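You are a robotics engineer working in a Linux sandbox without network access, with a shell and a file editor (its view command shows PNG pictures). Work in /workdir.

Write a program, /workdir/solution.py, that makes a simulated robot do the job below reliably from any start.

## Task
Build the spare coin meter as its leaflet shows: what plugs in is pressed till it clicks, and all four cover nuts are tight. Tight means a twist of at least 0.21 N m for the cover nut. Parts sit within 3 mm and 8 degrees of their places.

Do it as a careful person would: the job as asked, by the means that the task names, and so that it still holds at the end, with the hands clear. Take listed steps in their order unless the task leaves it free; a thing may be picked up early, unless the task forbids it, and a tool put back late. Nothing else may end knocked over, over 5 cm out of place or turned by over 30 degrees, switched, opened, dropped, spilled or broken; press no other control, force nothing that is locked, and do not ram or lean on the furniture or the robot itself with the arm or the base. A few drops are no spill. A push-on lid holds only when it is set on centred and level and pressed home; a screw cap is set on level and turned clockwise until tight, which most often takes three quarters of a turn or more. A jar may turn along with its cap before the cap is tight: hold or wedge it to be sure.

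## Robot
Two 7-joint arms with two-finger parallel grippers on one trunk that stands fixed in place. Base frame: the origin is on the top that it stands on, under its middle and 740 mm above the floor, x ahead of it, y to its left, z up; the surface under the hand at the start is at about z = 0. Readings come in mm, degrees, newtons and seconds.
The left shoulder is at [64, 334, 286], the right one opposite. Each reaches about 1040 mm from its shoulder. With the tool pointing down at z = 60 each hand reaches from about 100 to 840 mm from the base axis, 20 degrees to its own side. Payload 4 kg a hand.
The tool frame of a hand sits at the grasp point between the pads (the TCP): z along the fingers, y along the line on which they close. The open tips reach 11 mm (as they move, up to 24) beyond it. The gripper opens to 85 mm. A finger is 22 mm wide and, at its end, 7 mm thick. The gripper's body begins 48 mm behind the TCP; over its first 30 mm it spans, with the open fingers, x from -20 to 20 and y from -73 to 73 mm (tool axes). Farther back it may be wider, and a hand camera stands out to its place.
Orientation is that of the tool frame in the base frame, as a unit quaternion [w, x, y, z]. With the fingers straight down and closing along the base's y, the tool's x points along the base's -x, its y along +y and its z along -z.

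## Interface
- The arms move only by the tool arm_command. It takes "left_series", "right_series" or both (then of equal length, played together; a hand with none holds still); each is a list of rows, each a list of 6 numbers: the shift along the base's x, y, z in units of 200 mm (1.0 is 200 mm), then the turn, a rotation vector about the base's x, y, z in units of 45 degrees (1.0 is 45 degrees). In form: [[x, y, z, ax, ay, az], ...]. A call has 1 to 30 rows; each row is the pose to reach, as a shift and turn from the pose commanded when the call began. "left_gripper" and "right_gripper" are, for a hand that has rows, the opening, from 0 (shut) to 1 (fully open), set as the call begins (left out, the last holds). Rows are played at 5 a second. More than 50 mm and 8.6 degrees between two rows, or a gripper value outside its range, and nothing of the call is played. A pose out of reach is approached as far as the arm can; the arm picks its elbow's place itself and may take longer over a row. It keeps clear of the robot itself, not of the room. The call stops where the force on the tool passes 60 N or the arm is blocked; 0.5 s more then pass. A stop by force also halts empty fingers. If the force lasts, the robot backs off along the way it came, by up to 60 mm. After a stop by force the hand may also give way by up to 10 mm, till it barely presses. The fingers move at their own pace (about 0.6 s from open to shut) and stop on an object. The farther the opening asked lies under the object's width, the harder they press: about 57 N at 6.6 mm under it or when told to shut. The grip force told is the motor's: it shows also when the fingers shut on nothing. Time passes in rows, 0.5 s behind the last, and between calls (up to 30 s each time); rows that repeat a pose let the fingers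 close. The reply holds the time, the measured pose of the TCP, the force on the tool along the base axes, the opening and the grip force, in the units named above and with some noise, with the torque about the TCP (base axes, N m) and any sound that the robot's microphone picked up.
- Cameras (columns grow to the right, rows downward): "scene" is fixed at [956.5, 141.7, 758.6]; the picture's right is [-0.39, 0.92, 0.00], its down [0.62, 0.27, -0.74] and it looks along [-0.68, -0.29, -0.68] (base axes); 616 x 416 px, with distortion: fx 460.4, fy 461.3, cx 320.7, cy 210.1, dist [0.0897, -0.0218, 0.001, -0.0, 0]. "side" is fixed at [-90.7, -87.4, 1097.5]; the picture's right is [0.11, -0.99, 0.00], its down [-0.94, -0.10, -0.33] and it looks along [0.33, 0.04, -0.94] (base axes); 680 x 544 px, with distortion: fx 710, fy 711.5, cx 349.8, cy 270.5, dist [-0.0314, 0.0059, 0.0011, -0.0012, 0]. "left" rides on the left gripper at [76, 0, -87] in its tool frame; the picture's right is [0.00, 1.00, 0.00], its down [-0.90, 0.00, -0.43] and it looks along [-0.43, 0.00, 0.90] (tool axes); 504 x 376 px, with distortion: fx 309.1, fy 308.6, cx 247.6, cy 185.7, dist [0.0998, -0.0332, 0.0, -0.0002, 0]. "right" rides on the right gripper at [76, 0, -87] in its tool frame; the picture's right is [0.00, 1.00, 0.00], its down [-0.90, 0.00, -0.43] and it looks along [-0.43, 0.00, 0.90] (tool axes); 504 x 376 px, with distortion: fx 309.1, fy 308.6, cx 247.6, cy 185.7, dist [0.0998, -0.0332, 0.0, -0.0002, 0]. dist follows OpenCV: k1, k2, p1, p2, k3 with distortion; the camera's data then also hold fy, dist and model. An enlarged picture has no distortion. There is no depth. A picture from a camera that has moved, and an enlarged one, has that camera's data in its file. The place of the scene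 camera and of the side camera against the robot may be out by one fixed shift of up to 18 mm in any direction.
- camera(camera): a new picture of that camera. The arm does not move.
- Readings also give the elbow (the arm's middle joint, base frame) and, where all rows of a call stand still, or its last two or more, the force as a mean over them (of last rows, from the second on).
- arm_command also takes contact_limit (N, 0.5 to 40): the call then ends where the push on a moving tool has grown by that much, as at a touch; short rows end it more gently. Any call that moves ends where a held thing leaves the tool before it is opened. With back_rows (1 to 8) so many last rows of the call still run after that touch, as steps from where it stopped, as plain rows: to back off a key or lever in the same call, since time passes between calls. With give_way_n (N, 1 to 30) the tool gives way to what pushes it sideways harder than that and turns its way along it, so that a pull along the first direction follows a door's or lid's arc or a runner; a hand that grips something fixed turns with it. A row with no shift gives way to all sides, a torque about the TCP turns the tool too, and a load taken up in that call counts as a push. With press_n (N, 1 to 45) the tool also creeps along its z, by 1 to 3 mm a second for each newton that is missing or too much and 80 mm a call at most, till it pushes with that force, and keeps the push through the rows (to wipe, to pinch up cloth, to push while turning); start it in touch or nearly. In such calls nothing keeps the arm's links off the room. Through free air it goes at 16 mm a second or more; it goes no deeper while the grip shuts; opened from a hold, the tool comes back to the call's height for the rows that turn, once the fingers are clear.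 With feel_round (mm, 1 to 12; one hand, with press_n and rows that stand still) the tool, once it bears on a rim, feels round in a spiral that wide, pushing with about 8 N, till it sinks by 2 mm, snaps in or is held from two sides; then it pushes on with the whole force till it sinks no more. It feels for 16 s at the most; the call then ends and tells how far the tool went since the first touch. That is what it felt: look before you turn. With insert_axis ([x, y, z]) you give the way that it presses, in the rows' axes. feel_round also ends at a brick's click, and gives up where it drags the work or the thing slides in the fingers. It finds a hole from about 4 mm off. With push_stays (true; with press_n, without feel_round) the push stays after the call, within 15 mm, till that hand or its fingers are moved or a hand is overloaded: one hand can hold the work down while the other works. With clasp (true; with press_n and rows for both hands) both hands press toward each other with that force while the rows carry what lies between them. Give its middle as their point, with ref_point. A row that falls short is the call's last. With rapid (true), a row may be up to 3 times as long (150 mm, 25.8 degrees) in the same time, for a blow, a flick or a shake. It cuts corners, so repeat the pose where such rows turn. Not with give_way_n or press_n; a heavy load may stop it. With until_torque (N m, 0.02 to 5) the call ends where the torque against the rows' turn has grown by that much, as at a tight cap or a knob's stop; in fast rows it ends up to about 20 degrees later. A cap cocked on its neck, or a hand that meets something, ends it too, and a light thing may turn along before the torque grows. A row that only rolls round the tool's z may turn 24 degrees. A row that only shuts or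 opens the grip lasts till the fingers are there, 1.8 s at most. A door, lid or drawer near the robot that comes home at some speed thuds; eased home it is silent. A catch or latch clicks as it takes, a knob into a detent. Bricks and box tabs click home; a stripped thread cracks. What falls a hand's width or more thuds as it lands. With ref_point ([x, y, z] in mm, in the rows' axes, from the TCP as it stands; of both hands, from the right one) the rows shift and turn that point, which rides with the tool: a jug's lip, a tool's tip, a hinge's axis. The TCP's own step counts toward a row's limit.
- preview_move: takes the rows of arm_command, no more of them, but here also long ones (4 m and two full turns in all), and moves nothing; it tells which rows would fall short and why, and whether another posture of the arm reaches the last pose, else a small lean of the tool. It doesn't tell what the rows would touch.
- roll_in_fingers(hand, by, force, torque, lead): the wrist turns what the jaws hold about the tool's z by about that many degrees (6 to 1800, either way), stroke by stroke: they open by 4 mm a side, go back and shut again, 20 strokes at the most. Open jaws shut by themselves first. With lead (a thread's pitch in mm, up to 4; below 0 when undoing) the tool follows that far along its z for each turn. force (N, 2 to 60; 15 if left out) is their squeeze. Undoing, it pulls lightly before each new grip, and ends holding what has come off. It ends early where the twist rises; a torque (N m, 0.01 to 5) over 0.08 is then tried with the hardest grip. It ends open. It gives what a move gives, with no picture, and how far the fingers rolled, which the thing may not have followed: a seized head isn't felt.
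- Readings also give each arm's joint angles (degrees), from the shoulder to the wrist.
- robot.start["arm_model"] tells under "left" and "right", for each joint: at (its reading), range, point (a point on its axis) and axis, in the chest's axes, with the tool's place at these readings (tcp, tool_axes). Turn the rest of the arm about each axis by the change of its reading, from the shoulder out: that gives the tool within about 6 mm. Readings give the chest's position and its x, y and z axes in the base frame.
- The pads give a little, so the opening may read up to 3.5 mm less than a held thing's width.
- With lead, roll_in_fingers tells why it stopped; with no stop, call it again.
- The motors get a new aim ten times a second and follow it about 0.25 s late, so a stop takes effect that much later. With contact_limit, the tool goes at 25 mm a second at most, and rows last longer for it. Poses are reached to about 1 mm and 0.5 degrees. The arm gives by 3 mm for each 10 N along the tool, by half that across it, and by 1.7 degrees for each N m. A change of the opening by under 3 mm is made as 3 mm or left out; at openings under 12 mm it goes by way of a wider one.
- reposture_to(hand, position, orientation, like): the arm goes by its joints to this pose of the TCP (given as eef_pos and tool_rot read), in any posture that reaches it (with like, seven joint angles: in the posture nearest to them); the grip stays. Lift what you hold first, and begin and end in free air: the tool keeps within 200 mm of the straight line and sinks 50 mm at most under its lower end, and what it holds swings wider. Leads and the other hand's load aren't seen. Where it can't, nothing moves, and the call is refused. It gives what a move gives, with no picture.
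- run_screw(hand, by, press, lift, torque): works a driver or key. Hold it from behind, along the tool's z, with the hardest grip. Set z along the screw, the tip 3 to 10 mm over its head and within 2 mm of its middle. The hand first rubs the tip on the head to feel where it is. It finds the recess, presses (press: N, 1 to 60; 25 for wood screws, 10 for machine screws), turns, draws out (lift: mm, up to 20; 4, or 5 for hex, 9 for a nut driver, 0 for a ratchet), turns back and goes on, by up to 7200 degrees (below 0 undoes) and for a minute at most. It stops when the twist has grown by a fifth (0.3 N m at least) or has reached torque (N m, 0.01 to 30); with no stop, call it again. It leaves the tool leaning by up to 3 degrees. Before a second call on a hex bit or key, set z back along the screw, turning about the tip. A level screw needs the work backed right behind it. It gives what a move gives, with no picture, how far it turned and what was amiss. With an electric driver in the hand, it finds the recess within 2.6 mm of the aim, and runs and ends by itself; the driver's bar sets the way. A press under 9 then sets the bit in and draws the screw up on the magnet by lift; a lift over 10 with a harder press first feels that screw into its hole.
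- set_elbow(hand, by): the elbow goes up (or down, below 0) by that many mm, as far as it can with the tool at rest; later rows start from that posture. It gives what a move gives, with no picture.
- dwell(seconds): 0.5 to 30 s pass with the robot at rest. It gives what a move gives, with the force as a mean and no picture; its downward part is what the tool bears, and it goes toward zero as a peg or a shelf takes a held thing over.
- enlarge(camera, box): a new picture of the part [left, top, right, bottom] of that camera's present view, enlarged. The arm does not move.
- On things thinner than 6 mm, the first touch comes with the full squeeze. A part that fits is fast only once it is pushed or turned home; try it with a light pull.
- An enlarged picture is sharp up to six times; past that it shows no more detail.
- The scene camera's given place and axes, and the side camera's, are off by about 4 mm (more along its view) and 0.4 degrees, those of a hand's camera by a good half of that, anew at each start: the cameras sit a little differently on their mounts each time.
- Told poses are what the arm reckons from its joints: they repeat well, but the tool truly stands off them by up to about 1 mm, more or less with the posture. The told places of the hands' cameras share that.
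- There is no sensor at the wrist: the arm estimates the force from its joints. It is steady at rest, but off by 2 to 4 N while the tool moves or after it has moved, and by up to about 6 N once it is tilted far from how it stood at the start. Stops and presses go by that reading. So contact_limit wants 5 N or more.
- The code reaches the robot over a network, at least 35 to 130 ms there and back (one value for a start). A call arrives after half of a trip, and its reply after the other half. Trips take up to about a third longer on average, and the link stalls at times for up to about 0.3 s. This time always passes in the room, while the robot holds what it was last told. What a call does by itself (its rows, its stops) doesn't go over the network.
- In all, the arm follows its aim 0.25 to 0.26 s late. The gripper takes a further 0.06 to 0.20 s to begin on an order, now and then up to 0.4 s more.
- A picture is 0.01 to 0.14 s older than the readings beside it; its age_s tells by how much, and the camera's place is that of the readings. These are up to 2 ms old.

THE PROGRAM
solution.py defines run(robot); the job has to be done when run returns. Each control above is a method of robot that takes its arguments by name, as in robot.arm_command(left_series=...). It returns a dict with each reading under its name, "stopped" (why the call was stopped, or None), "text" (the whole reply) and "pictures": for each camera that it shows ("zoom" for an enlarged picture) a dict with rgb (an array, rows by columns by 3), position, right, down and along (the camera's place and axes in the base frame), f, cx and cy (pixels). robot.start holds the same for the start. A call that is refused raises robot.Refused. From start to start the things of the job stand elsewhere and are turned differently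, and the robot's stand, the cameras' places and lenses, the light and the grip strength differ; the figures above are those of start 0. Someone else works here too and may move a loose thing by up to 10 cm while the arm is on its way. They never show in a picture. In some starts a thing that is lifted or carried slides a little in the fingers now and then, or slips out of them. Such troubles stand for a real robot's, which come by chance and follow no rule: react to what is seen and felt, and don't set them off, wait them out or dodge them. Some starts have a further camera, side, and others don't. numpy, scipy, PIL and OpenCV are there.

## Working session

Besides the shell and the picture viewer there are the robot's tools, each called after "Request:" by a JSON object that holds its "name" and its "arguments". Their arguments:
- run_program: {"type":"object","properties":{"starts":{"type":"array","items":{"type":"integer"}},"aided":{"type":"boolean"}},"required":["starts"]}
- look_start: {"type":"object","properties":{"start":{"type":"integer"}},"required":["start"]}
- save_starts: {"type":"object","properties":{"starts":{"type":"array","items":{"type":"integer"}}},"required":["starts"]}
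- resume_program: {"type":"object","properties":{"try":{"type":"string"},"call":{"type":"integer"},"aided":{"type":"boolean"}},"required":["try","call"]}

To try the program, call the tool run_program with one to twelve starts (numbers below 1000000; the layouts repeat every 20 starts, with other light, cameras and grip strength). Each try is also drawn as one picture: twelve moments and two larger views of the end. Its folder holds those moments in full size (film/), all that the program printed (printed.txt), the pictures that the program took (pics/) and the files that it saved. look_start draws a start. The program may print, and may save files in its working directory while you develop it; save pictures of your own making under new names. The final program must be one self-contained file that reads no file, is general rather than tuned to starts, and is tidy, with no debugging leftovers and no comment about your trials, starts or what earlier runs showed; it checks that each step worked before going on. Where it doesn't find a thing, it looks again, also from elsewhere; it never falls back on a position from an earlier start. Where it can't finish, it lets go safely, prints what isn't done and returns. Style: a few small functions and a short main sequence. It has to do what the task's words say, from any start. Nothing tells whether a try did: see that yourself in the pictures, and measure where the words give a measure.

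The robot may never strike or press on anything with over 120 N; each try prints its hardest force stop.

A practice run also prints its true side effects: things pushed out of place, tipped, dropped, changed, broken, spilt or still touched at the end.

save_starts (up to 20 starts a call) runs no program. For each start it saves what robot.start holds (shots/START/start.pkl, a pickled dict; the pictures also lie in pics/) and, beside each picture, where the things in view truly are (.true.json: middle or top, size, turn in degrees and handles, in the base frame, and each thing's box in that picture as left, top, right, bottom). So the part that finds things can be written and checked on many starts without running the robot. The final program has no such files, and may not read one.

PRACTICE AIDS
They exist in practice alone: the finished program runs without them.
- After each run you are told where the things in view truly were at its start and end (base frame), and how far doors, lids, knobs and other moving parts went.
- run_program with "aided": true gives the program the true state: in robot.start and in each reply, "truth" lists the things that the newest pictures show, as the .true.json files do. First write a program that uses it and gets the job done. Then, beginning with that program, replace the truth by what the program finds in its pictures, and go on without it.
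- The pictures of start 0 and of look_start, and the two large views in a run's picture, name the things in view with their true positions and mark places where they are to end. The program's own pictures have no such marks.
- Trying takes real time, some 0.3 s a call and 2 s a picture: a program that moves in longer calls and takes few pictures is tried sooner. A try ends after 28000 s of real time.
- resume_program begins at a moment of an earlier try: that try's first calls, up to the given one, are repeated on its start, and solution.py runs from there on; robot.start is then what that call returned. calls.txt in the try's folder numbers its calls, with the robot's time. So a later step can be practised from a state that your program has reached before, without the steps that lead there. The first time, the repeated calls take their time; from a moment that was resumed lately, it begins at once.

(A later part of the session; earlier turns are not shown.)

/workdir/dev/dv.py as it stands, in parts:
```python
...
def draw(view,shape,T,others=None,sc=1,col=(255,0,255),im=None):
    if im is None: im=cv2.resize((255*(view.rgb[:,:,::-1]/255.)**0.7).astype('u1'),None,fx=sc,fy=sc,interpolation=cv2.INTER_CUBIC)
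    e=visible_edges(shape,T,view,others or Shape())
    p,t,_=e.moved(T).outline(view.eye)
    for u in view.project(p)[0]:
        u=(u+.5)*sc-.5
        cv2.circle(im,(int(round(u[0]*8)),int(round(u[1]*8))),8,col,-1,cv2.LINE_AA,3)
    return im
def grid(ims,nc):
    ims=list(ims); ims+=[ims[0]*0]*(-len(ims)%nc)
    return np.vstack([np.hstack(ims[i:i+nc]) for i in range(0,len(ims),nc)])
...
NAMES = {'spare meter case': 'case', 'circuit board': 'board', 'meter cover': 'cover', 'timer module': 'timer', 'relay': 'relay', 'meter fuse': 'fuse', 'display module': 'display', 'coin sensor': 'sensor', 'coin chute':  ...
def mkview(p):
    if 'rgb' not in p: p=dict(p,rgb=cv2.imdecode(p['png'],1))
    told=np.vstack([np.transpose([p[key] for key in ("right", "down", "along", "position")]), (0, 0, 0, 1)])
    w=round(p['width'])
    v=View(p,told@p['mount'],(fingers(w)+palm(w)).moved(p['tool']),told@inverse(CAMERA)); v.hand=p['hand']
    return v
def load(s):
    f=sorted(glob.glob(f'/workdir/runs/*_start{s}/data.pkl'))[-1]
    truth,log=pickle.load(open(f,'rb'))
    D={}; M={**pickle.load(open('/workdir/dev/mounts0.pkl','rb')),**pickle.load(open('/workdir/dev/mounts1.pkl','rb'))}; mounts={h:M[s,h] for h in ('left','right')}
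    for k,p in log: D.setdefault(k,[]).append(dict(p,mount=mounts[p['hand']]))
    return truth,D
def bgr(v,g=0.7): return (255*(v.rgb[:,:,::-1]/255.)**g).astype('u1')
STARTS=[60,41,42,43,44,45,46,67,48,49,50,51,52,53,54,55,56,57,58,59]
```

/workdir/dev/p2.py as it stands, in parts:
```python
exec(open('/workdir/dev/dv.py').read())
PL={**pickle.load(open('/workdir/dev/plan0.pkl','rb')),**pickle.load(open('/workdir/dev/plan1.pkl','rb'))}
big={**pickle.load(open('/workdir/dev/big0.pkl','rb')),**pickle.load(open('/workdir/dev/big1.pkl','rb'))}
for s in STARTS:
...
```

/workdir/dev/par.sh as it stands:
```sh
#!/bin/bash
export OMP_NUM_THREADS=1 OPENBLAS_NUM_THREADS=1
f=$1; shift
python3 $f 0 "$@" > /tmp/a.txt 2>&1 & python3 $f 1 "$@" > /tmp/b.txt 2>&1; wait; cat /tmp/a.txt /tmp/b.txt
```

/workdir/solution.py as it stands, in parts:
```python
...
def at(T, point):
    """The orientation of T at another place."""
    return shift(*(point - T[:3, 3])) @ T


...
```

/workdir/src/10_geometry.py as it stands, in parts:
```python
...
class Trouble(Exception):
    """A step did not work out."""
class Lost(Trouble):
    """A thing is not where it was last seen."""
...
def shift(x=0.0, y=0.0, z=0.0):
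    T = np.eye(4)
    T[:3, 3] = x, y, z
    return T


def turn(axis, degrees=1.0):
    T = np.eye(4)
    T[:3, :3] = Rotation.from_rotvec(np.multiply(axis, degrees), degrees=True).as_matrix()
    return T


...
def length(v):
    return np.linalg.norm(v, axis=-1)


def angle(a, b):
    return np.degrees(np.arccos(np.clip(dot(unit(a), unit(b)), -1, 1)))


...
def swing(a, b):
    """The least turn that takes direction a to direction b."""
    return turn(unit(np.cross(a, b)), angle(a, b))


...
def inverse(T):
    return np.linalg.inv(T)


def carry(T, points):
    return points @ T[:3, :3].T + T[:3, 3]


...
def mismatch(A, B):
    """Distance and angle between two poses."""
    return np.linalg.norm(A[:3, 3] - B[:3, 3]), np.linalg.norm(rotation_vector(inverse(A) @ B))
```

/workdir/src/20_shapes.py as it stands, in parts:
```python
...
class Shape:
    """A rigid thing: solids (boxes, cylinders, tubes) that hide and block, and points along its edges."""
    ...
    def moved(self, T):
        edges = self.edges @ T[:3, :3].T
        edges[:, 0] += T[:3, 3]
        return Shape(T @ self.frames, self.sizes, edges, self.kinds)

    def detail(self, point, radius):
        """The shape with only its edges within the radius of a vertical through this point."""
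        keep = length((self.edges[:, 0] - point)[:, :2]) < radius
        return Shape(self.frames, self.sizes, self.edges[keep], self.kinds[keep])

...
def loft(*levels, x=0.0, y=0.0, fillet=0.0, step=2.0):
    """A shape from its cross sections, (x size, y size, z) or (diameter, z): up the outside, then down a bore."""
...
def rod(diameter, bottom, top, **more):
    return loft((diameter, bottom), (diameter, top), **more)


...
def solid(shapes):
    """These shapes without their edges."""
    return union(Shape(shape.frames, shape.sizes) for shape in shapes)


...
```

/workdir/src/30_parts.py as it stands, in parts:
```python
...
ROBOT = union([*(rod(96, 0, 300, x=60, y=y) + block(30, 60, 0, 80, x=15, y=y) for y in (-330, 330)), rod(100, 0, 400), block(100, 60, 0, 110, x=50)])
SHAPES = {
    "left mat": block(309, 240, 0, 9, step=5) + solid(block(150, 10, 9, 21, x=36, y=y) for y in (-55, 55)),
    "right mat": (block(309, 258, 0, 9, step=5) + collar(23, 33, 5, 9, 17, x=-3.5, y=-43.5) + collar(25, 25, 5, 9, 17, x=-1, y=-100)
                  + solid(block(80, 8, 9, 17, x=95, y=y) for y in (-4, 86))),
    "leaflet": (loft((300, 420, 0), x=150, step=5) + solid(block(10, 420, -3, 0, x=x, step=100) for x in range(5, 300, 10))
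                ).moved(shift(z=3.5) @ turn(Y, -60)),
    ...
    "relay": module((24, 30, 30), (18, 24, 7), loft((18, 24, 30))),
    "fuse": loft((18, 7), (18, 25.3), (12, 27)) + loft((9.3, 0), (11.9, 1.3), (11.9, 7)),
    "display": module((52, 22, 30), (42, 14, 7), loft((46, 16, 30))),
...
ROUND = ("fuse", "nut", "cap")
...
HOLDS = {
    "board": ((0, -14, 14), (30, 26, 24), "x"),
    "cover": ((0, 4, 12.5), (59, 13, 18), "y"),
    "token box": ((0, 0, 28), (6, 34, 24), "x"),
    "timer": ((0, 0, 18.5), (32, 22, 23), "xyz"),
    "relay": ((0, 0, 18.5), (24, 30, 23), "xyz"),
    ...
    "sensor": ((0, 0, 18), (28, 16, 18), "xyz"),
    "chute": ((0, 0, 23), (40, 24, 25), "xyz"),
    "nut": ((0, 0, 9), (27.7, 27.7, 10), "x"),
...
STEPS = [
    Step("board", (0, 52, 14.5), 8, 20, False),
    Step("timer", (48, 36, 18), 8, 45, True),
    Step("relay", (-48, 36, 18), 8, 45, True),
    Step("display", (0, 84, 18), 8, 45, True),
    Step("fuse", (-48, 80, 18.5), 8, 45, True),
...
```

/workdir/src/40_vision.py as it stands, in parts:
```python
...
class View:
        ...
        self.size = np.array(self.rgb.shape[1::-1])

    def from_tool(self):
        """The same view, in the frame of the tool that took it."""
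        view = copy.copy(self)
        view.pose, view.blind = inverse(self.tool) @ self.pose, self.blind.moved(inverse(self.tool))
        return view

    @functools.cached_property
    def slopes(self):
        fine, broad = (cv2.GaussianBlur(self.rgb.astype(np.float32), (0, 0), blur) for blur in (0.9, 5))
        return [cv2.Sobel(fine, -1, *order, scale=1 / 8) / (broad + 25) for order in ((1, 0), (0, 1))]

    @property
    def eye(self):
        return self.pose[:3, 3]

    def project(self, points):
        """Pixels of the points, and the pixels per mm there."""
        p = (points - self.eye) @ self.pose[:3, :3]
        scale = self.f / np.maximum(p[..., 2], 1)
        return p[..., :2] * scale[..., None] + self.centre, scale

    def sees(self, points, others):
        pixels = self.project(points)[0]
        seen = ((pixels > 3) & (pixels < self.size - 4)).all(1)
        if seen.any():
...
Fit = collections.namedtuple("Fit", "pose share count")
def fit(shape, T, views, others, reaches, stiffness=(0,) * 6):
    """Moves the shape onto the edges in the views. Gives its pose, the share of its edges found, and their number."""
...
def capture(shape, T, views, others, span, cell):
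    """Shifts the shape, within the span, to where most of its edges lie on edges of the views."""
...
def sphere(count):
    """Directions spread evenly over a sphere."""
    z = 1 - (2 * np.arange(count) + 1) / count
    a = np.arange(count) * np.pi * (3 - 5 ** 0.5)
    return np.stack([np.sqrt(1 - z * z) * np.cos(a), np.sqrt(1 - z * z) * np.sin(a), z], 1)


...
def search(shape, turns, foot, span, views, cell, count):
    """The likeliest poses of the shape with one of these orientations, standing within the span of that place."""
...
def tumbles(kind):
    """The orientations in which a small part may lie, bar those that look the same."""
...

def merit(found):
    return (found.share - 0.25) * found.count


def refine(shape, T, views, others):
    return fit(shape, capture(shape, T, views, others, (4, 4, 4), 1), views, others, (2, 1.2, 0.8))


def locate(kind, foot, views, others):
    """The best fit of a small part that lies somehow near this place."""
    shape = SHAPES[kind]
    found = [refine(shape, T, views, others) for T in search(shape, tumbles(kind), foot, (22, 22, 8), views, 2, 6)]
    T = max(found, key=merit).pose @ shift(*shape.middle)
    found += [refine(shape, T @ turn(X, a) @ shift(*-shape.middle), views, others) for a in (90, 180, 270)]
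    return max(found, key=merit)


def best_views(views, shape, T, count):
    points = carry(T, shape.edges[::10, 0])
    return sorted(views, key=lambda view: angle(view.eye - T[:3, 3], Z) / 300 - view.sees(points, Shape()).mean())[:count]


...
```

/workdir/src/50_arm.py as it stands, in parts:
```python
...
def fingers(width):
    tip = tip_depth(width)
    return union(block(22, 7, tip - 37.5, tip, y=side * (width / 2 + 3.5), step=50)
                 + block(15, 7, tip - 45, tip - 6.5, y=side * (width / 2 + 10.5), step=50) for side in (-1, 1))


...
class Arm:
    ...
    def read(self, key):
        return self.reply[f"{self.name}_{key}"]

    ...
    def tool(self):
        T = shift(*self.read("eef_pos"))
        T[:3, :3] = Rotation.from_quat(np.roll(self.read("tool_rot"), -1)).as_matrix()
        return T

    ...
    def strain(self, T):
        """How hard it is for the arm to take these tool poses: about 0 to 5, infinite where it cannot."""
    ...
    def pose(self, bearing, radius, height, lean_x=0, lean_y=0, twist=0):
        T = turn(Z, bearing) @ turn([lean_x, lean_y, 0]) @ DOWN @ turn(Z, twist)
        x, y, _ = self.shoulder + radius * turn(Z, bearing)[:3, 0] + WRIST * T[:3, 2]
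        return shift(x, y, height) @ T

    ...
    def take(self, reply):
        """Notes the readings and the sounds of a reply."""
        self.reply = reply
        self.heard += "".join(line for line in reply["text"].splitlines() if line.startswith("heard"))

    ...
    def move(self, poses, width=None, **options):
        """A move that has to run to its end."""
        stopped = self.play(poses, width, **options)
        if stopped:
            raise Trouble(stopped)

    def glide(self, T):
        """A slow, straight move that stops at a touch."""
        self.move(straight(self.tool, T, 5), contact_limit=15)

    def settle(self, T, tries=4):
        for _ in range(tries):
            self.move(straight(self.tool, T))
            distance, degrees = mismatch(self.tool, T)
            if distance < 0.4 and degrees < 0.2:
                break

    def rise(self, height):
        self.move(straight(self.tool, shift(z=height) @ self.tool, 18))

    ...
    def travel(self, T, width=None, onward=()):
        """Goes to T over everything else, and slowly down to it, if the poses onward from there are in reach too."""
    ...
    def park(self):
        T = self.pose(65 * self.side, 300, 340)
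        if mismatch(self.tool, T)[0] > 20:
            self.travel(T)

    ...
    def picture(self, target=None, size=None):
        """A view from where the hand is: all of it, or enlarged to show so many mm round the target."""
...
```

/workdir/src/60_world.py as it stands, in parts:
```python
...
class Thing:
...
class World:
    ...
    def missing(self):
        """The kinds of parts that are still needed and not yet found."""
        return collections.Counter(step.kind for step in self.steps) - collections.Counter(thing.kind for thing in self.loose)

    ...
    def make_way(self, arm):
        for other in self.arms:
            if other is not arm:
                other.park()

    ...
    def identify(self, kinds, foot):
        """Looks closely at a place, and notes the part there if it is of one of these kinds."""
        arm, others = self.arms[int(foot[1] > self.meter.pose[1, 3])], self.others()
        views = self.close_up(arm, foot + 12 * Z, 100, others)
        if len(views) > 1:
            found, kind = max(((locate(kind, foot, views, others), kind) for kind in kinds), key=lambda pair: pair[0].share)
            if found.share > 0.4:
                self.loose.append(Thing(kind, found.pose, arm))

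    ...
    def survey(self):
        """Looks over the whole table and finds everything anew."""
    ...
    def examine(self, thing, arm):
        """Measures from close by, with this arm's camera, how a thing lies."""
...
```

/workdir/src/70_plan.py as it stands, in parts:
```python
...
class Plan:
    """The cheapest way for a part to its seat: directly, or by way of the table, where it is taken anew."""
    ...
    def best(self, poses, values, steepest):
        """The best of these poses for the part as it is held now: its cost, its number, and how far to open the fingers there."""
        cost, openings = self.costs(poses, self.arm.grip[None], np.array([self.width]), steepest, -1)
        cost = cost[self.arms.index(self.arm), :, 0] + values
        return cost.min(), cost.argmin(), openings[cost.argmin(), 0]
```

View /workdir/dev/m.png

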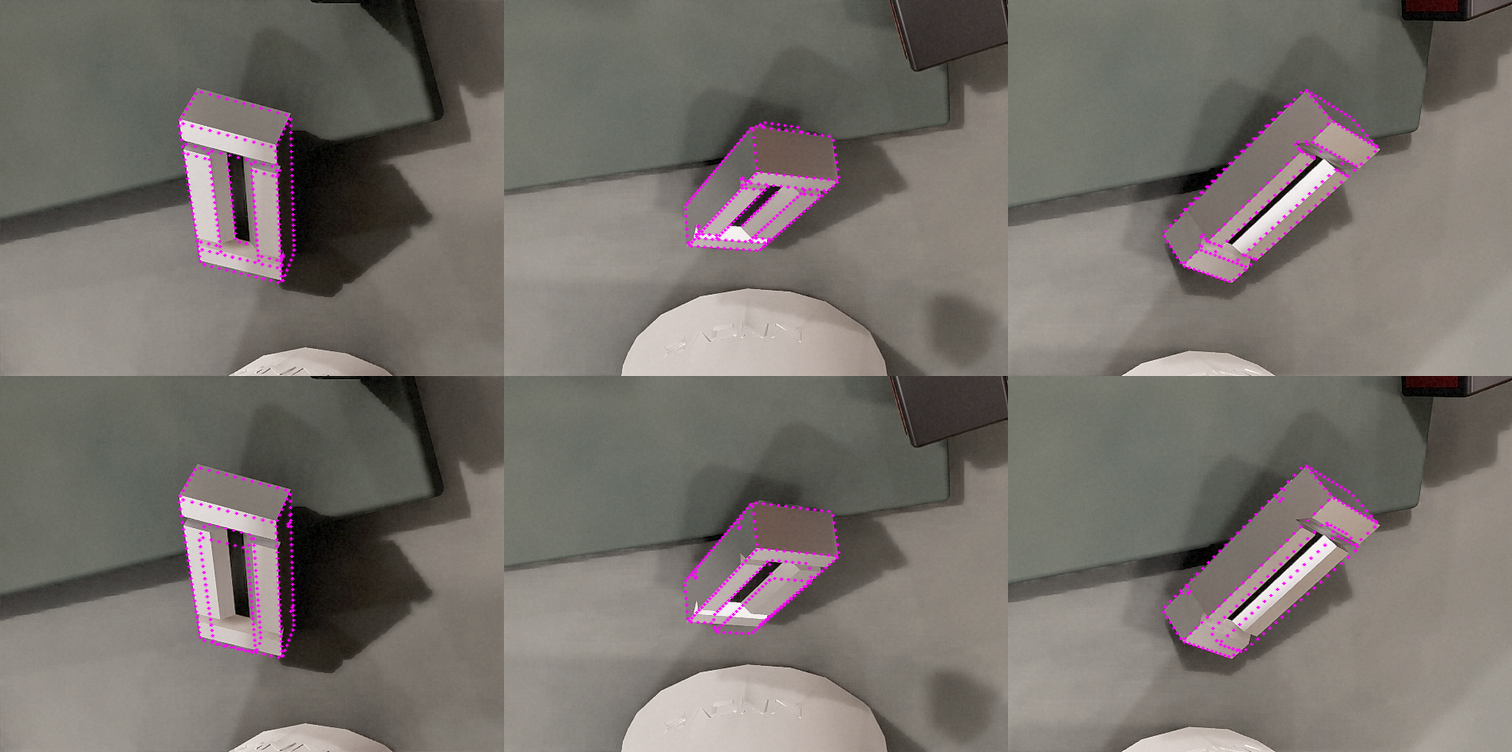

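```bash
cd /workdir && python3 - <<'E'
def sub(f,a,b):
    s=open(f).read(); assert s.count(a)==1,(f,a,s.count(a)); open(f,'w').write(s.replace(a,b))
v='src/40_vision.py'
sub(v,'''    T = max(found, key=merit).pose @ shift(*shape.middle)
    found += [refine(shape, T @ turn(X, a) @ shift(*-shape.middle), views, others) for a in (90, 180, 270)]''','''    T, body = max(found, key=merit).pose, shift(*HOLDS[kind][0])
    found += [refine(shape, T @ body @ turn(X, a) @ inverse(body), views, others) for a in (90, 180, 270)]''')
sub('src/30_parts.py','"chute": ((0, 0, 23), (40, 24, 25), "xyz")','"chute": ((0, 0, 19), (40, 24, 36), "xyz")')
E
(nohup dev/par.sh dev/p1.py > /tmp/p1.txt 2>&1 &)
cat > /tmp/80_work.py <<'E'


# ---------------------------------------------------------------- the work

def confirm(world, arm, part):
    """From just over a part: is it still there? Gives the small shift that it shows."""
    views, others = [arm.picture(part.middle, part.shape.span + 40)], world.others(part)
    T = capture(part.shape, part.pose, views, others, (6, 6, 0), 1)
    found = fit(part.shape, T, views, others, (2, 1.2, 0.8), (30, 30, 5, 0, 0, 100))
    distance, degrees = mismatch(found.pose, part.pose)
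    if found.share < 0.33 or distance > 4 or degrees > 6:
        raise Trouble(f"the {part.kind} does not lie as it did")
    return found.pose @ inverse(part.pose)


def check_hold(arm):
    """Measures how the part sits in the fingers."""
    shape, T = arm.held.shape, inverse(arm.grip)
    views = [arm.picture(carry(arm.tool @ T, shape.middle), shape.span + 20).from_tool()]
    pinch = shift(z=18)
    slips = [np.eye(4), *(pinch @ turn(Y, a) @ inverse(pinch) for a in (-12, 12))]
    fits = [fit(shape, capture(shape, slip @ T, views, Shape(), (4, 0, 0), 0.8), views, Shape(), (2, 1.2, 0.8, 0.5), (60, 0.5, 60, 1, 60, 3))
            for slip in slips]
    found = max(fits, key=lambda f: f.share - mismatch(f.pose, T)[1] / 200)
    if found.share < 0.25:
        raise Trouble(f"the {arm.held.kind} does not show as it should in the fingers")
    arm.grip = inverse(found.pose)


def pick(world, part, plan):
    arm, T = plan.arm, plan.pose @ plan.grip
    world.make_way(arm)
    arm.travel(T @ shift(z=-45), plan.opening, [T])
    correction = confirm(world, arm, part)
    part.pose, T = correction @ plan.pose, correction @ T
    arm.glide(T @ shift(z=-30), T)
    arm.move([arm.tool], 0)
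    if abs(arm.read("width") - plan.width) > 4.5:
        arm.let_go(plan.opening)
        raise Trouble(f"the fingers did not close on the {part.kind}")
    grip = inverse(part.pose) @ arm.tool
    arm.held, arm.grip, part.seen_by = part, at(plan.grip, grip[:3, 3] - plan.grip[:3, 1] * (plan.grip[:3, 1] @ (grip - plan.grip)[:3, 3])), None
    arm.rise(70)
    check_hold(arm)


def set_down(plan, seats_failed=False):
    """Stands the held part on the table, where it can best be taken anew."""
    arm = plan.arm
    _, k, opening = plan.best(plan.places, np.minimum(plan.values, 200), STEEPEST + 4)
    hover = shift(z=30) @ plan.places[k]
    arm.travel(hover @ arm.grip, onward=[plan.places[k] @ arm.grip])
    check_hold(arm)
    arm.glide(shift(z=3) @ plan.places[k] @ arm.grip)
    arm.move([arm.tool] * 6, press_n=9, insert_axis=[0, 0, -1])
    arm.let_go(opening)


def sight(world, arm, step, views):
    """Takes one more view of the seat, and corrects where the meter stands by the edges round the seat."""
    meter, radius = world.meter, SHAPES[step.kind].span / 2 + 30
    views.append(arm.picture(carry(meter.pose, np.array(step.seat)), 2 * radius))
    if arm.held:
        views[-1].blind += solid([arm.held.shape.moved(views[-1].tool @ inverse(arm.grip))])
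    shape, others = meter.shape.detail(step.seat, radius), world.others(meter, arm.held)
    T = capture(shape, meter.pose, views, others, (6, 6, 0), 1)
    found = fit(shape, T, views, others, (2, 1.2, 0.8), (1e4, 1e4, 1e3, 0, 0, 5))
    if found.share < 0.3:
        meter.seen_by = None
        raise Trouble(f"the seat of the {step.kind} is not where it was")
    meter.pose = found.pose


def sight_seat(world, arm, step, seat, grip):
    """Measures a seat from beside and from just over it, with the tool turned as it will be there."""
    views = []
    for back, height in ((60, 90), (0, step.entry + 5)):
        T = world.meter.pose @ seat @ grip
        arm.travel(shift(z=height) @ T @ shift(x=-back), onward=[T])
        sight(world, arm, step, views)


def press(world, arm, step, seat, **options):
    """Lines the held part up over its seat and presses it down. Gives how many mm it stays too high."""
    goal = world.meter.pose @ seat
    check_hold(arm)
    arm.settle(shift(z=step.entry + 4) @ goal @ arm.grip)
    arm.heard = ""
    arm.move([arm.tool] * 12, press_n=step.push, insert_axis=[0, 0, -1], **options)
    return (arm.tool @ inverse(arm.grip) - goal)[2, 3]


def tighten(arm):
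    """Runs the nut that stands on its stud down till it is tight."""
    nut, top = arm.held, arm.tool[2, 3]
    arm.held = None
    for _ in range(6):
        arm.take(arm.robot.roll_in_fingers(hand=arm.name, by=1800, torque=0.35, lead=1.0))
        if "hold nothing" in arm.reply["text"] or "rose to the torque" in arm.reply["text"]:
            break
    return "rose to the torque" in arm.reply["text"] and top - arm.tool[2, 3] > 7


def insert(world, plan, step, seat):
    """Brings the held part home in its seat. Tells whether it is."""
    arm = plan.arm
    if step.kind == "cover":
        arm.travel(shift(z=step.entry + 5) @ world.meter.pose @ seat @ arm.grip)
    else:
        sight_seat(world, arm, step, seat, arm.grip)
    for options in ({}, dict(feel_round=3), dict(feel_round=5)):
        proud = press(world, arm, step, seat, **options)
        if step.kind == "nut":
            return tighten(arm)
        if "snap" in arm.heard or proud < 2.2:
            return True
        arm.rise(step.entry + 5 - proud)
    return False


def handle(world, step):
    """Takes the step's part one move nearer to its seat."""
    parts = [thing for thing in world.loose if thing.kind == step.kind]
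    if not parts:
        raise Lost(f"no {step.kind} was found")
    part = min(parts, key=lambda thing: length(thing.middle - world.meter.middle))
    if not part.seen_by:
        world.examine(part, world.arm_near(part.middle))
    plan = Plan(world, part, step)
    arm = plan.arm
    if plan.cost == np.inf:
        raise Lost(f"there is no way to take hold of the {step.kind}")
    if world.meter.seen_by is not arm:
        world.examine(world.meter, arm)
    if part.seen_by is not arm:
        world.examine(part, arm)
        return
    if step.kind == "cover":
        sight_seat(world, arm, step, plan.seats[0], plan.grip)
    pick(world, part, plan)
    try:
        cost, k, opening = plan.best(world.meter.pose @ plan.seats, 0, 12)
        if cost < np.inf and insert(world, plan, step, plan.seats[k]):
            arm.let_go(opening)
            world.loose.remove(part)
            world.meter.shape += part.shape.moved(plan.seats[k])
            world.steps.remove(step)
    finally:
        if arm.held:
            set_down(plan)


def run(robot):
    world, lost, troubles = World(robot), True, collections.Counter()
    while world.steps and troubles[world.steps[0]] < 8:
        step = world.steps[0]
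        try:
            if lost:
                world.survey()
            lost = False
            handle(world, step)
        except Trouble as trouble:
            troubles[step] += 1
            lost = lost or isinstance(trouble, Lost)
    for arm in world.arms:
        arm.park()
    if world.steps:
        print("Not done:", ", ".join(step.kind for step in world.steps))
E
sleep 500; cat /tmp/a.txt /tmp/b.txt
```

```text
0 {} ['BAD mouthpiece 4 150/30'] 70
2 {} [] 68
4 {} ['chute off 19', 'BAD token box 6 1/0'] 69
6 {} [] 58
8 {} ['mouthpiece off 21'] 73
10 {} ['false[-34. -56.]'] 70
12 {'chute': 1, 'nut': 1} ['nut views 1', 'nut views 1', 'nut off 18', 'nut views 1', 'false[ 398. -228.]', 'false[ 309. -314.]', 'chute off 22', 'false[ 432. -392.]', 'false[ 327. -130.]', 'false[ 417. -399.]'] 71
1 {} ['BAD token box 6 1/0'] 72
3 {} ['false[480. 291.]', 'chute off 19'] 68
5 {} [] 66
7 {} [] 68
9 {} ['nut off 16', 'nut off 16', 'false[ 446. -276.]', 'false[ 357. -363.]', 'nut off 18', 'chute off 16'] 69
11 {} ['BAD display 2 6/0'] 70
13 {} ['timer off 14', 'false[ 128. -106.]', 'chute off 15'] 63
```

```bash
cd /workdir && sleep 200; cat /tmp/a.txt /tmp/b.txt | grep -E "^(14|15|16|17|18|19) "; cat > dev/p3.py <<'E'
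exec(open('/workdir/dev/dv.py').read())
big={**pickle.load(open('/workdir/dev/big0.pkl','rb')),**pickle.load(open('/workdir/dev/big1.pkl','rb'))}
rng=np.random.default_rng(0); ims=[]
for s,kind,P in ((60,'mouthpiece',(155,-347)),(52,'chute',(411,-362)),(49,'nut',(204,315))):
    t,D=load(s); known=solid(SHAPES[k].moved(T) for k,T in big[s].items())+ROBOT
    k=min((k for k in D if k[0]==kind),key=lambda k:length(np.subtract(k[1:3],P))); V=[mkview(p) for p in D[k]]; sh=SHAPES[kind]
    for i in range(5):
        foot=np.array([*k[1:3],4.5])+np.append(rng.uniform(-14,14,2),0)
        found = [refine(sh, T, V, known) for T in search(sh, tumbles(kind), foot, (22, 22, 8), V, 2, 6)]
        T, body = max(found, key=merit).pose, shift(*HOLDS[kind][0])
        found += [refine(sh, T @ body @ turn(X, a) @ inverse(body), V, known) for a in (90, 180, 270)]
        print(kind,[(round(angle(f.pose[:3,2],Z)),round(f.share*100)) for f in found])
    ims+=[draw(v,sh,max(found,key=merit).pose) for v in V]
cv2.imwrite('/workdir/dev/m.png',grid(ims,3))
E
python3 dev/p3.py
```

```text
14 {} [] 76
16 {} [] 70
18 {} [] 73
15 {} [] 70
17 {'nut': 1} ['nut views 1', 'nut off 16', 'nut views 1', 'nut off 17', 'nut views 1', 'false[ 446. -278.]', 'nut off 16', 'nut views 1', 'nut off 16', 'nut views 1', 'false[ 150. -140.]'] 56
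19 {} ['false[-34. -58.]', 'BAD cap 2 179/0'] 73
mouthpiece [(31, 39), (150, 42), (26, 20), (37, 17), (58, 29), (77, 15), (69, 20), (30, 59), (105, 24)]
mouthpiece [(33, 39), (149, 35), (26, 37), (26, 17), (44, 18), (157, 16), (106, 20), (149, 45), (71, 22)]
mouthpiece [(30, 60), (150, 43), (46, 16), (27, 19), (39, 18), (126, 13), (104, 26), (150, 46), (69, 21)]
mouthpiece [(30, 59), (149, 35), (26, 36), (26, 20), (46, 16), (39, 18), (104, 26), (150, 46), (69, 21)]
mouthpiece [(30, 59), (26, 37), (149, 32), (56, 16), (26, 20), (23, 20), (104, 26), (150, 46), (69, 21)]
chute [(1, 30), (6, 28), (17, 24), (18, 24), (180, 48), (16, 25), (90, 18), (0, 71), (90, 32)]
chute [(1, 29), (5, 26), (6, 28), (16, 24), (19, 23), (17, 22), (89, 15), (179, 27), (91, 18)]
chute [(6, 28), (0, 56), (16, 24), (180, 48), (18, 24), (23, 25), (90, 26), (180, 47), (90, 32)]
chute [(0, 28), (7, 47), (7, 25), (17, 24), (180, 48), (19, 22), (90, 30), (176, 43), (92, 18)]
chute [(1, 41), (6, 28), (180, 48), (16, 23), (18, 24), (17, 27), (89, 25), (179, 42), (90, 29)]
nut [(57, 39), (120, 27), (48, 32), (58, 26), (45, 19), (131, 20), (92, 20), (127, 30), (89, 19)]
nut [(57, 39), (51, 41), (120, 38), (45, 23), (17, 19), (6, 18), (95, 18), (128, 36), (84, 14)]
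nut [(57, 40), (101, 25), (50, 38), (45, 23), (117, 14), (128, 36), (93, 18), (128, 37), (83, 14)]
nut [(56, 41), (102, 27), (48, 32), (118, 27), (69, 21), (16, 20), (92, 19), (128, 36), (89, 17)]
nut [(57, 39), (49, 37), (120, 35), (102, 26), (44, 17), (13, 16), (94, 17), (128, 37), (87, 22)]
```

View /workdir/dev/m.png

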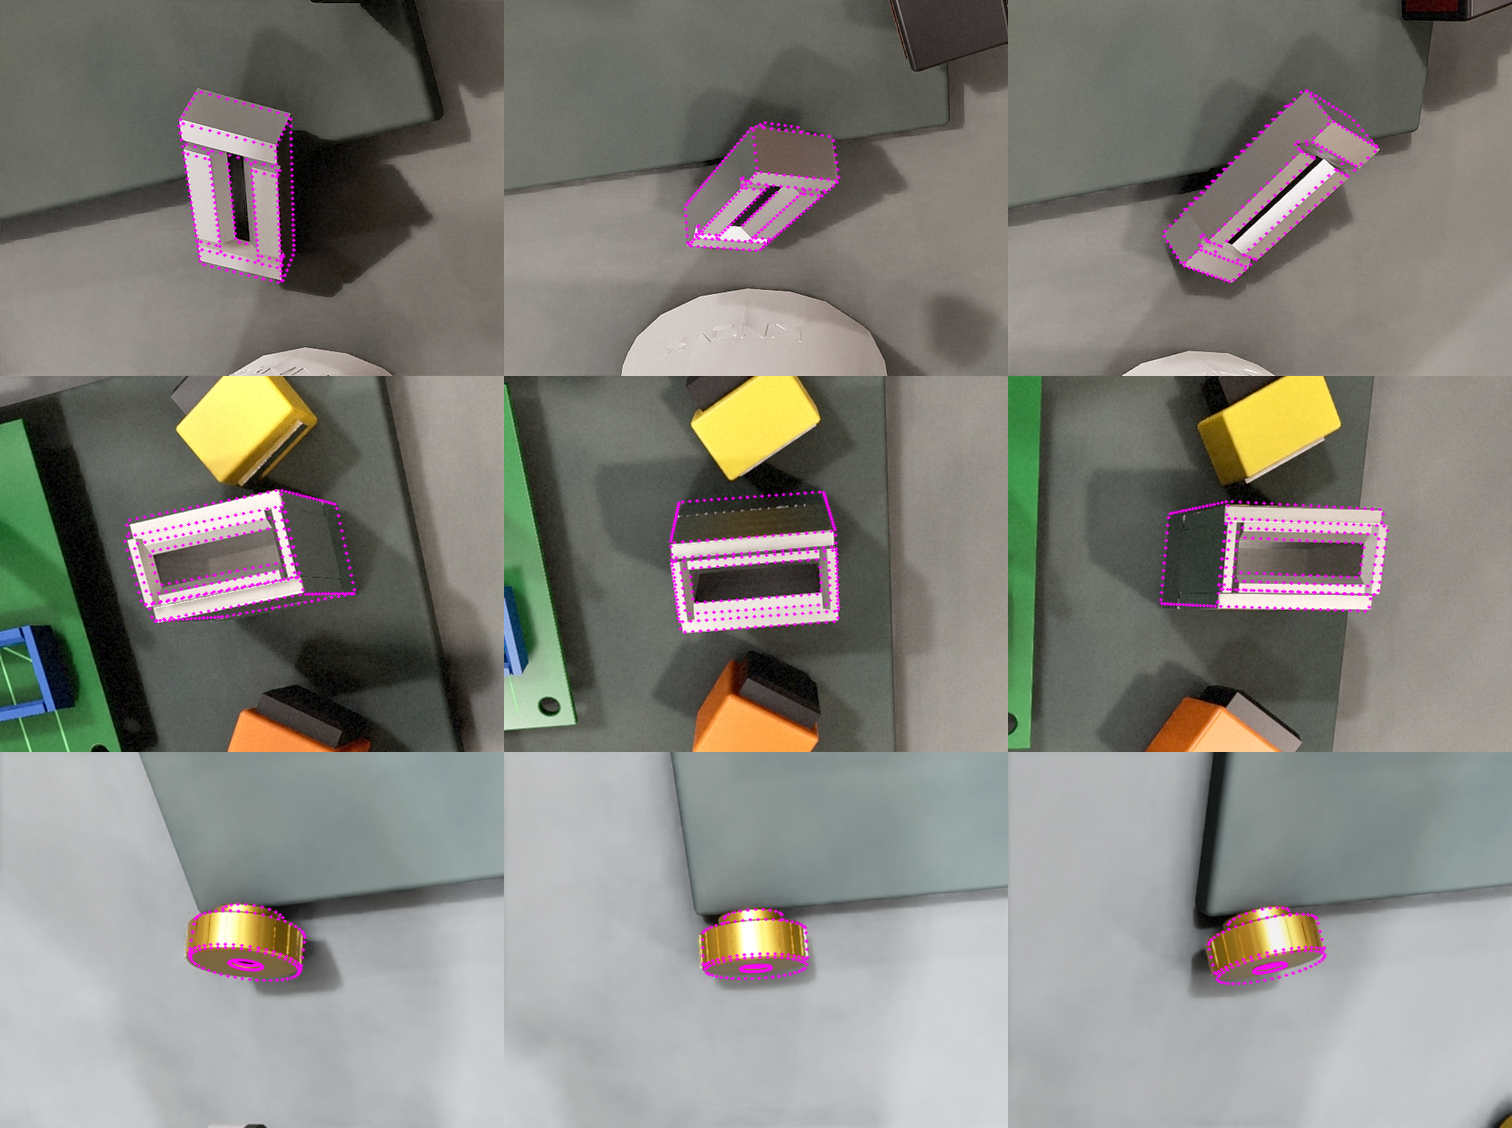

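```bash
cd /workdir && python3 - <<'E'
s=open('src/40_vision.py').read()
a=s.index('@functools.cache\ndef tumbles'); b=s.index('def merit')
s=s[:a]+'''@functools.cache
def tumbles(kind):
    """The orientations in which a small part may lie, bar those that look the same."""
    if kind in ROUND:
        ups = [(Z, 1, 1), (-Z, 1, 1), *((turn(Y, tilt)[:3, 2], 360, 12) for tilt in range(15, 180, 15))]
    else:
        ups = [(Z, 180, 4), (-Z, 180, 4), (X, 360, 6), (Y, 360, 6), *((up, 360, 12) for up in sphere(110) if up[0] > 0)]
    return [turn(Z, yaw) @ swing(up + 1e-6, Z) for up, whole, step in ups for yaw in range(0, whole, step)]


'''+s[b:]
a=s.index('    found = [refine(shape, T, views, others) for T in search'); b=s.index('def best_views')
s=s[:a]+'''    starts, best, body = search(shape, tumbles(kind), foot, (22, 22, 8), views, 2, 6), Fit(None, 0, 1e6), shift(*HOLDS[kind][0])
    while True:
        found = max((refine(shape, T, views, others) for T in starts), key=merit)
        if merit(found) < merit(best) + 5:
            return best
        best, starts = found, [found.pose @ body @ turn(X, a) @ inverse(body) for a in (0, 90, 180, 270)]


'''+s[b:]
open('src/40_vision.py','w').write(s)
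E
cat > dev/p4.py <<'E'
exec(open('/workdir/dev/dv.py').read())
big={**pickle.load(open('/workdir/dev/big0.pkl','rb')),**pickle.load(open('/workdir/dev/big1.pkl','rb'))}
rng=np.random.default_rng(int(sys.argv[2])); out={}
for s in STARTS[int(sys.argv[1])::2]:
    t,D=load(s); known=solid(SHAPES[k].moved(T) for k,T in big[s].items())+ROBOT
    for x in t:
        k=(NAMES[x['name']],*x['centre'])
        if k[0] not in sys.argv[3:] or len(D.get(k,[]))<2: continue
        V=[mkview(p) for p in D[k]]; P=np.array([*k[1:3],4.5])+np.append(rng.uniform(-14,14,2),0)
        t0=time.time(); f=locate(k[0],P,V,known); T=f.pose; e=carry(T,SHAPES[k[0]].middle)-k[1:]; tl=angle(T[:3,2],Z)
        out.setdefault(k[0],[]).append((f.share,time.time()-t0))
        if abs(tl-x['tilt'])>6 or length(e)>5: print('BAD',s,k,len(V),e,round(tl),x['tilt'],round(f.share,2))
for k,v in out.items(): print(k,np.percentile(v,[0,20,50,100],axis=0).T.ravel())
E
dev/par.sh dev/p4.py 1 chute mouthpiece cap nut timer relay display sensor fuse; ls dev/world*
```

```text
chute [0.5  0.57 0.62 0.71 2.88 2.94 3.13 3.64]
relay [0.62 0.64 0.7  0.77 2.82 2.88 3.16 3.48]
timer [0.62 0.67 0.69 0.75 2.7  2.93 2.99 4.11]
display [0.56 0.6  0.65 0.75 2.84 2.95 3.14 4.43]
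fuse [0.5  0.55 0.58 0.64 2.01 2.07 2.2  2.83]
sensor [0.59 0.6  0.64 0.73 2.54 2.75 2.83 3.19]
nut [0.46 0.61 0.67 0.76 1.46 2.14 2.29 3.56]
cap [0.62 0.65 0.71 0.8  1.38 1.94 2.09 3.07]
mouthpiece [0.46 0.63 0.7  0.82 2.95 2.98 3.14 5.33]
BAD 55 ('fuse', 365.0, -420.0, 23.0) 3 [0.53 1.18 3.74] 180 0 0.44
chute [0.53 0.62 0.66 0.73 2.92 2.99 3.08 3.69]
relay [0.67 0.69 0.75 0.82 2.72 2.82 3.04 3.58]
timer [0.59 0.65 0.72 0.81 2.61 2.84 3.08 3.58]
display [0.55 0.61 0.65 0.78 2.7  3.01 3.17 3.73]
fuse [0.43 0.44 0.62 0.7  1.92 2.06 2.21 2.63]
sensor [0.58 0.62 0.67 0.74 2.52 2.69 2.84 3.05]
nut [0.5  0.58 0.67 0.77 1.41 2.08 2.25 3.68]
cap [0.52 0.66 0.7  0.79 1.35 1.97 2.05 2.29]
mouthpiece [0.56 0.61 0.67 0.8  2.98 2.99 3.27 5.11]
dev/world0.pkl
dev/world1.pkl
```

```bash
cd /workdir && cat > dev/p3.py <<'E'
exec(open('/workdir/dev/dv.py').read())
big={**pickle.load(open('/workdir/dev/big0.pkl','rb')),**pickle.load(open('/workdir/dev/big1.pkl','rb'))}
ims=[]
for s,kind in ((55,'fuse'),(43,'fuse'),(59,'cap'),(42,'fuse')):
    t,D=load(s); known=solid(SHAPES[k].moved(T) for k,T in big[s].items())+ROBOT
    k=[k for k in D if k[0]==kind][0]; V=[mkview(p) for p in D[k]]; sh=SHAPES[kind]
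    f=refine(sh,shift(*k[1:])@shift(*-sh.middle),V,known) if s!=42 else locate(kind,np.array([*k[1:3],4.5]),V,known)
    body=shift(*HOLDS[kind][0]); g=refine(sh,f.pose@body@turn(X,180)@inverse(body),V,known)
    print(s,f[1:],g[1:],carry(f.pose,sh.middle)-k[1:])
    for v in V[:2]:
        c=v.project(np.array(k[1:]))[0]*2; c=c.astype(int)
        for im in (cv2.resize(bgr(v),None,fx=2,fy=2,interpolation=cv2.INTER_CUBIC),draw(v,sh,f.pose,known,sc=2)): ims.append(im[c[1]-150:c[1]+150,c[0]-150:c[0]+150])
cv2.imwrite('/workdir/dev/m.png',grid(ims,4))
E
python3 dev/p3.py
```

```text
55 (np.float64(0.5009828831677813), 228) (np.float64(0.44348664135467253), 277) [ 0.52  1.16 -1.6 ]
43 (np.float64(0.527296887396258), 225) (np.float64(0.4629452548375276), 275) [ 0.61  0.36 -2.2 ]
59 (np.float64(0.5879719335300926), 172) (np.float64(0.5247898372684053), 218) [ 0.42 -0.08 -1.99]
42 (np.float64(0.5714280530859921), 304) (np.float64(0.3780829436347719), 267) [-1.44  0.79 -1.  ]
```

View /workdir/dev/m.png

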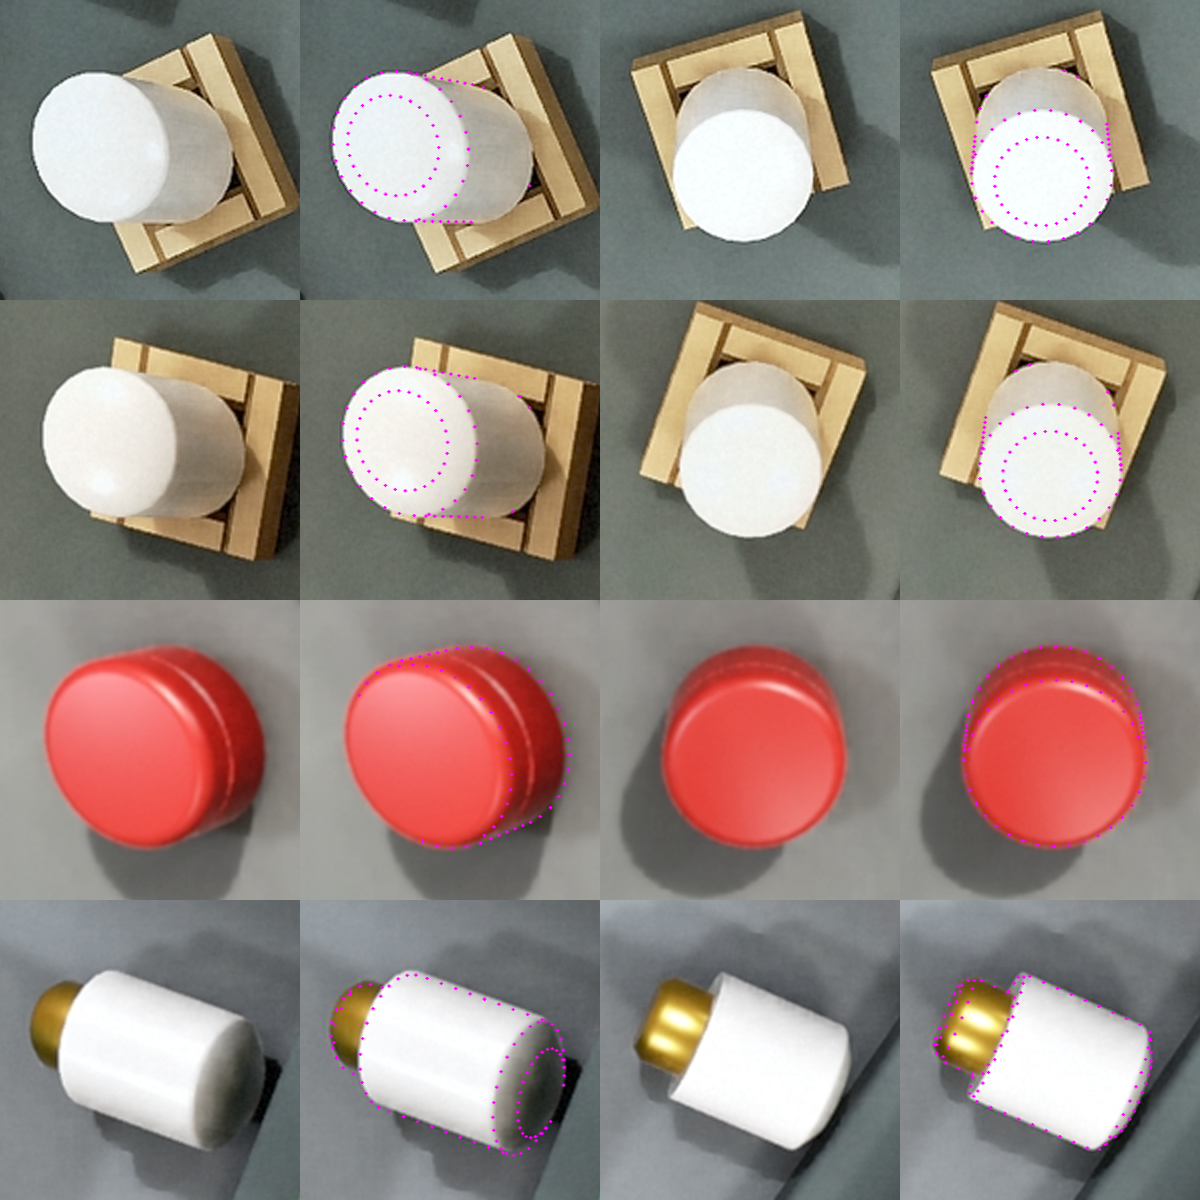

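```bash
cd /workdir && python3 - <<'E'
def sub(f,a,b):
    s=open(f).read(); assert s.count(a)==1,(f,a,s.count(a)); open(f,'w').write(s.replace(a,b))
sub('src/30_parts.py','loft((18, 7), (18, 25.3), (12, 27)) + loft(','rod(18, 7, 25.6) + solid([rod(12, 25.6, 27)]) + loft(')
sub('src/40_vision.py','''    return (found.share - 0.25) * found.count''','''    """How well a fit is borne out; a part seldom lies upside down."""
    return (found.share - 0.3 - 0.06 * (found.pose[2, 2] < -0.5)) * found.count''')
sub('src/40_vision.py','Fit(None, 0, 1e6)','Fit(np.eye(4), 0, 1e6)')
sub('src/60_world.py','if found.share > 0.4:','if found.share > 0.36:')
E
cat > dev/p5.py <<'E'
# offline planner
exec(open('/workdir/dev/dv.py').read())
W={**pickle.load(open('/workdir/dev/world0.pkl','rb')),**pickle.load(open('/workdir/dev/world1.pkl','rb'))}
class R: start={'pictures':{'left':None,'right':None}}
def world(s):
    bench,meter,loose,t=W[s]; w=World(R()); arms={a.name:a for a in w.arms}
    w.bench=[Thing(*b) for b in bench]; w.meter.pose=meter; w.loose=[Thing(k,T,arms.get(n)) for k,T,n in loose]
    for x in t:
        k=NAMES[x['name']]
        if w.missing()[k] and min(length(th.middle-x['centre']) for th in w.loose)>10:
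            w.loose.append(Thing(k,shift(*x['centre'])@turn(Z,x['yaw'])@shift(*-SHAPES[k].middle)))
    return w
if __name__=='__main__':
  for s in STARTS[int(sys.argv[1])::2][:int(sys.argv[2])]:
    w=world(s); line=f'{s%20}:'; tt=[]
    for step in STEPS:
        part=min((th for th in w.loose if th.kind==step.kind),key=lambda th:length(th.middle-w.meter.middle)); line+=' '+step.kind[:3]
        for k in range(5):
            t0=time.time(); p=Plan(w,part,step); tt.append(time.time()-t0)
            if p.cost==np.inf: line+=' !!NOGRIP'; break
            a=p.arm; a.grip=p.grip; T=p.pose@p.grip
            line+=f' {a.name[0].upper()}{angle(T[:3,2],-Z):.0f}'+(f'[{p.opening-p.width:.0f}]' if p.opening-p.width<12 else '')+(f'(s{a.strain(T):.0f})' if a.strain(T)>2.5 else '')
            c,k,o=p.best(w.meter.pose@p.seats,0,12)
            if c<np.inf:
                line+=(f'>[{o-p.width:.0f}]' if o-p.width<12 else '')+(f'>(c{c:.0f})' if c>3.5 else ''); break
            c,k,o=p.best(p.places,np.minimum(p.values,200),62); part.pose=p.places[k]; part.seen_by=a
            line+=f'>{angle((part.pose@p.grip)[:3,2],-Z):.0f}'
        w.loose.remove(part); w.meter.shape+=part.shape.moved(shift(*step.seat))
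    print(line,np.round([np.mean(tt),max(tt)],1),flush=True)
E
timeout 560 dev/par.sh dev/p5.py 3
```

```text
0: boa R0 tim R7>50 R0 rel R20>20 R50>40 R0 dis !!NOGRIP fus !!NOGRIP sen R41>50 R0 chu R1 tok R0 cov L0 nut R0 nut R1 nut L40>40 L0 nut L30>30 L0 mou !!NOGRIP cap R28>30 R0 [1.7 3.9]
2: boa R1 tim R20>20 R40>50 R50>40 R0 rel R10>10 R40>50 R0 dis !!NOGRIP fus !!NOGRIP sen R2>0 L50>40 L0 chu R22 tok R0 cov L0 nut L2>20 L0 nut R1 nut L1 nut L30>30 L0 mou L0 cap L1 [1.7 4.6]
4: boa R1 tim L0 rel R0 dis !!NOGRIP fus !!NOGRIP sen R40>50 R0 chu R0 tok R1 cov L0 nut L1 nut R2 nut L20>20 L0 nut L26>40 L0 mou L0 cap L0 [1.  2.4]
1: boa R1 tim R0 rel R0 dis !!NOGRIP fus !!NOGRIP sen R1 chu R1 tok L1 cov L0 nut R0 nut R1 nut L20>20 L0 nut L41>40 L0 mou L1 cap L2 [1.3 2.7]
3: boa L3 tim R0 rel R0 dis !!NOGRIP fus !!NOGRIP sen R40>50 R0 chu R10>10 R50>40 R0 tok L2 cov L1 nut R0>40 R0 nut L20>20 L0 nut L39>40 L0 nut L0 mou L0 cap L0 [1.3 2.9]
5: boa R0 tim R1>0 L40>50 L0 rel R1>0 R50>40 R0 dis !!NOGRIP fus !!NOGRIP sen L39>50 L0 chu R0 tok R2 cov L0 nut L19>30 L0 nut R2 nut L22>20 L0 nut R1(s4) mou L3>40 L0 cap L1 [1.5 3.7]
```

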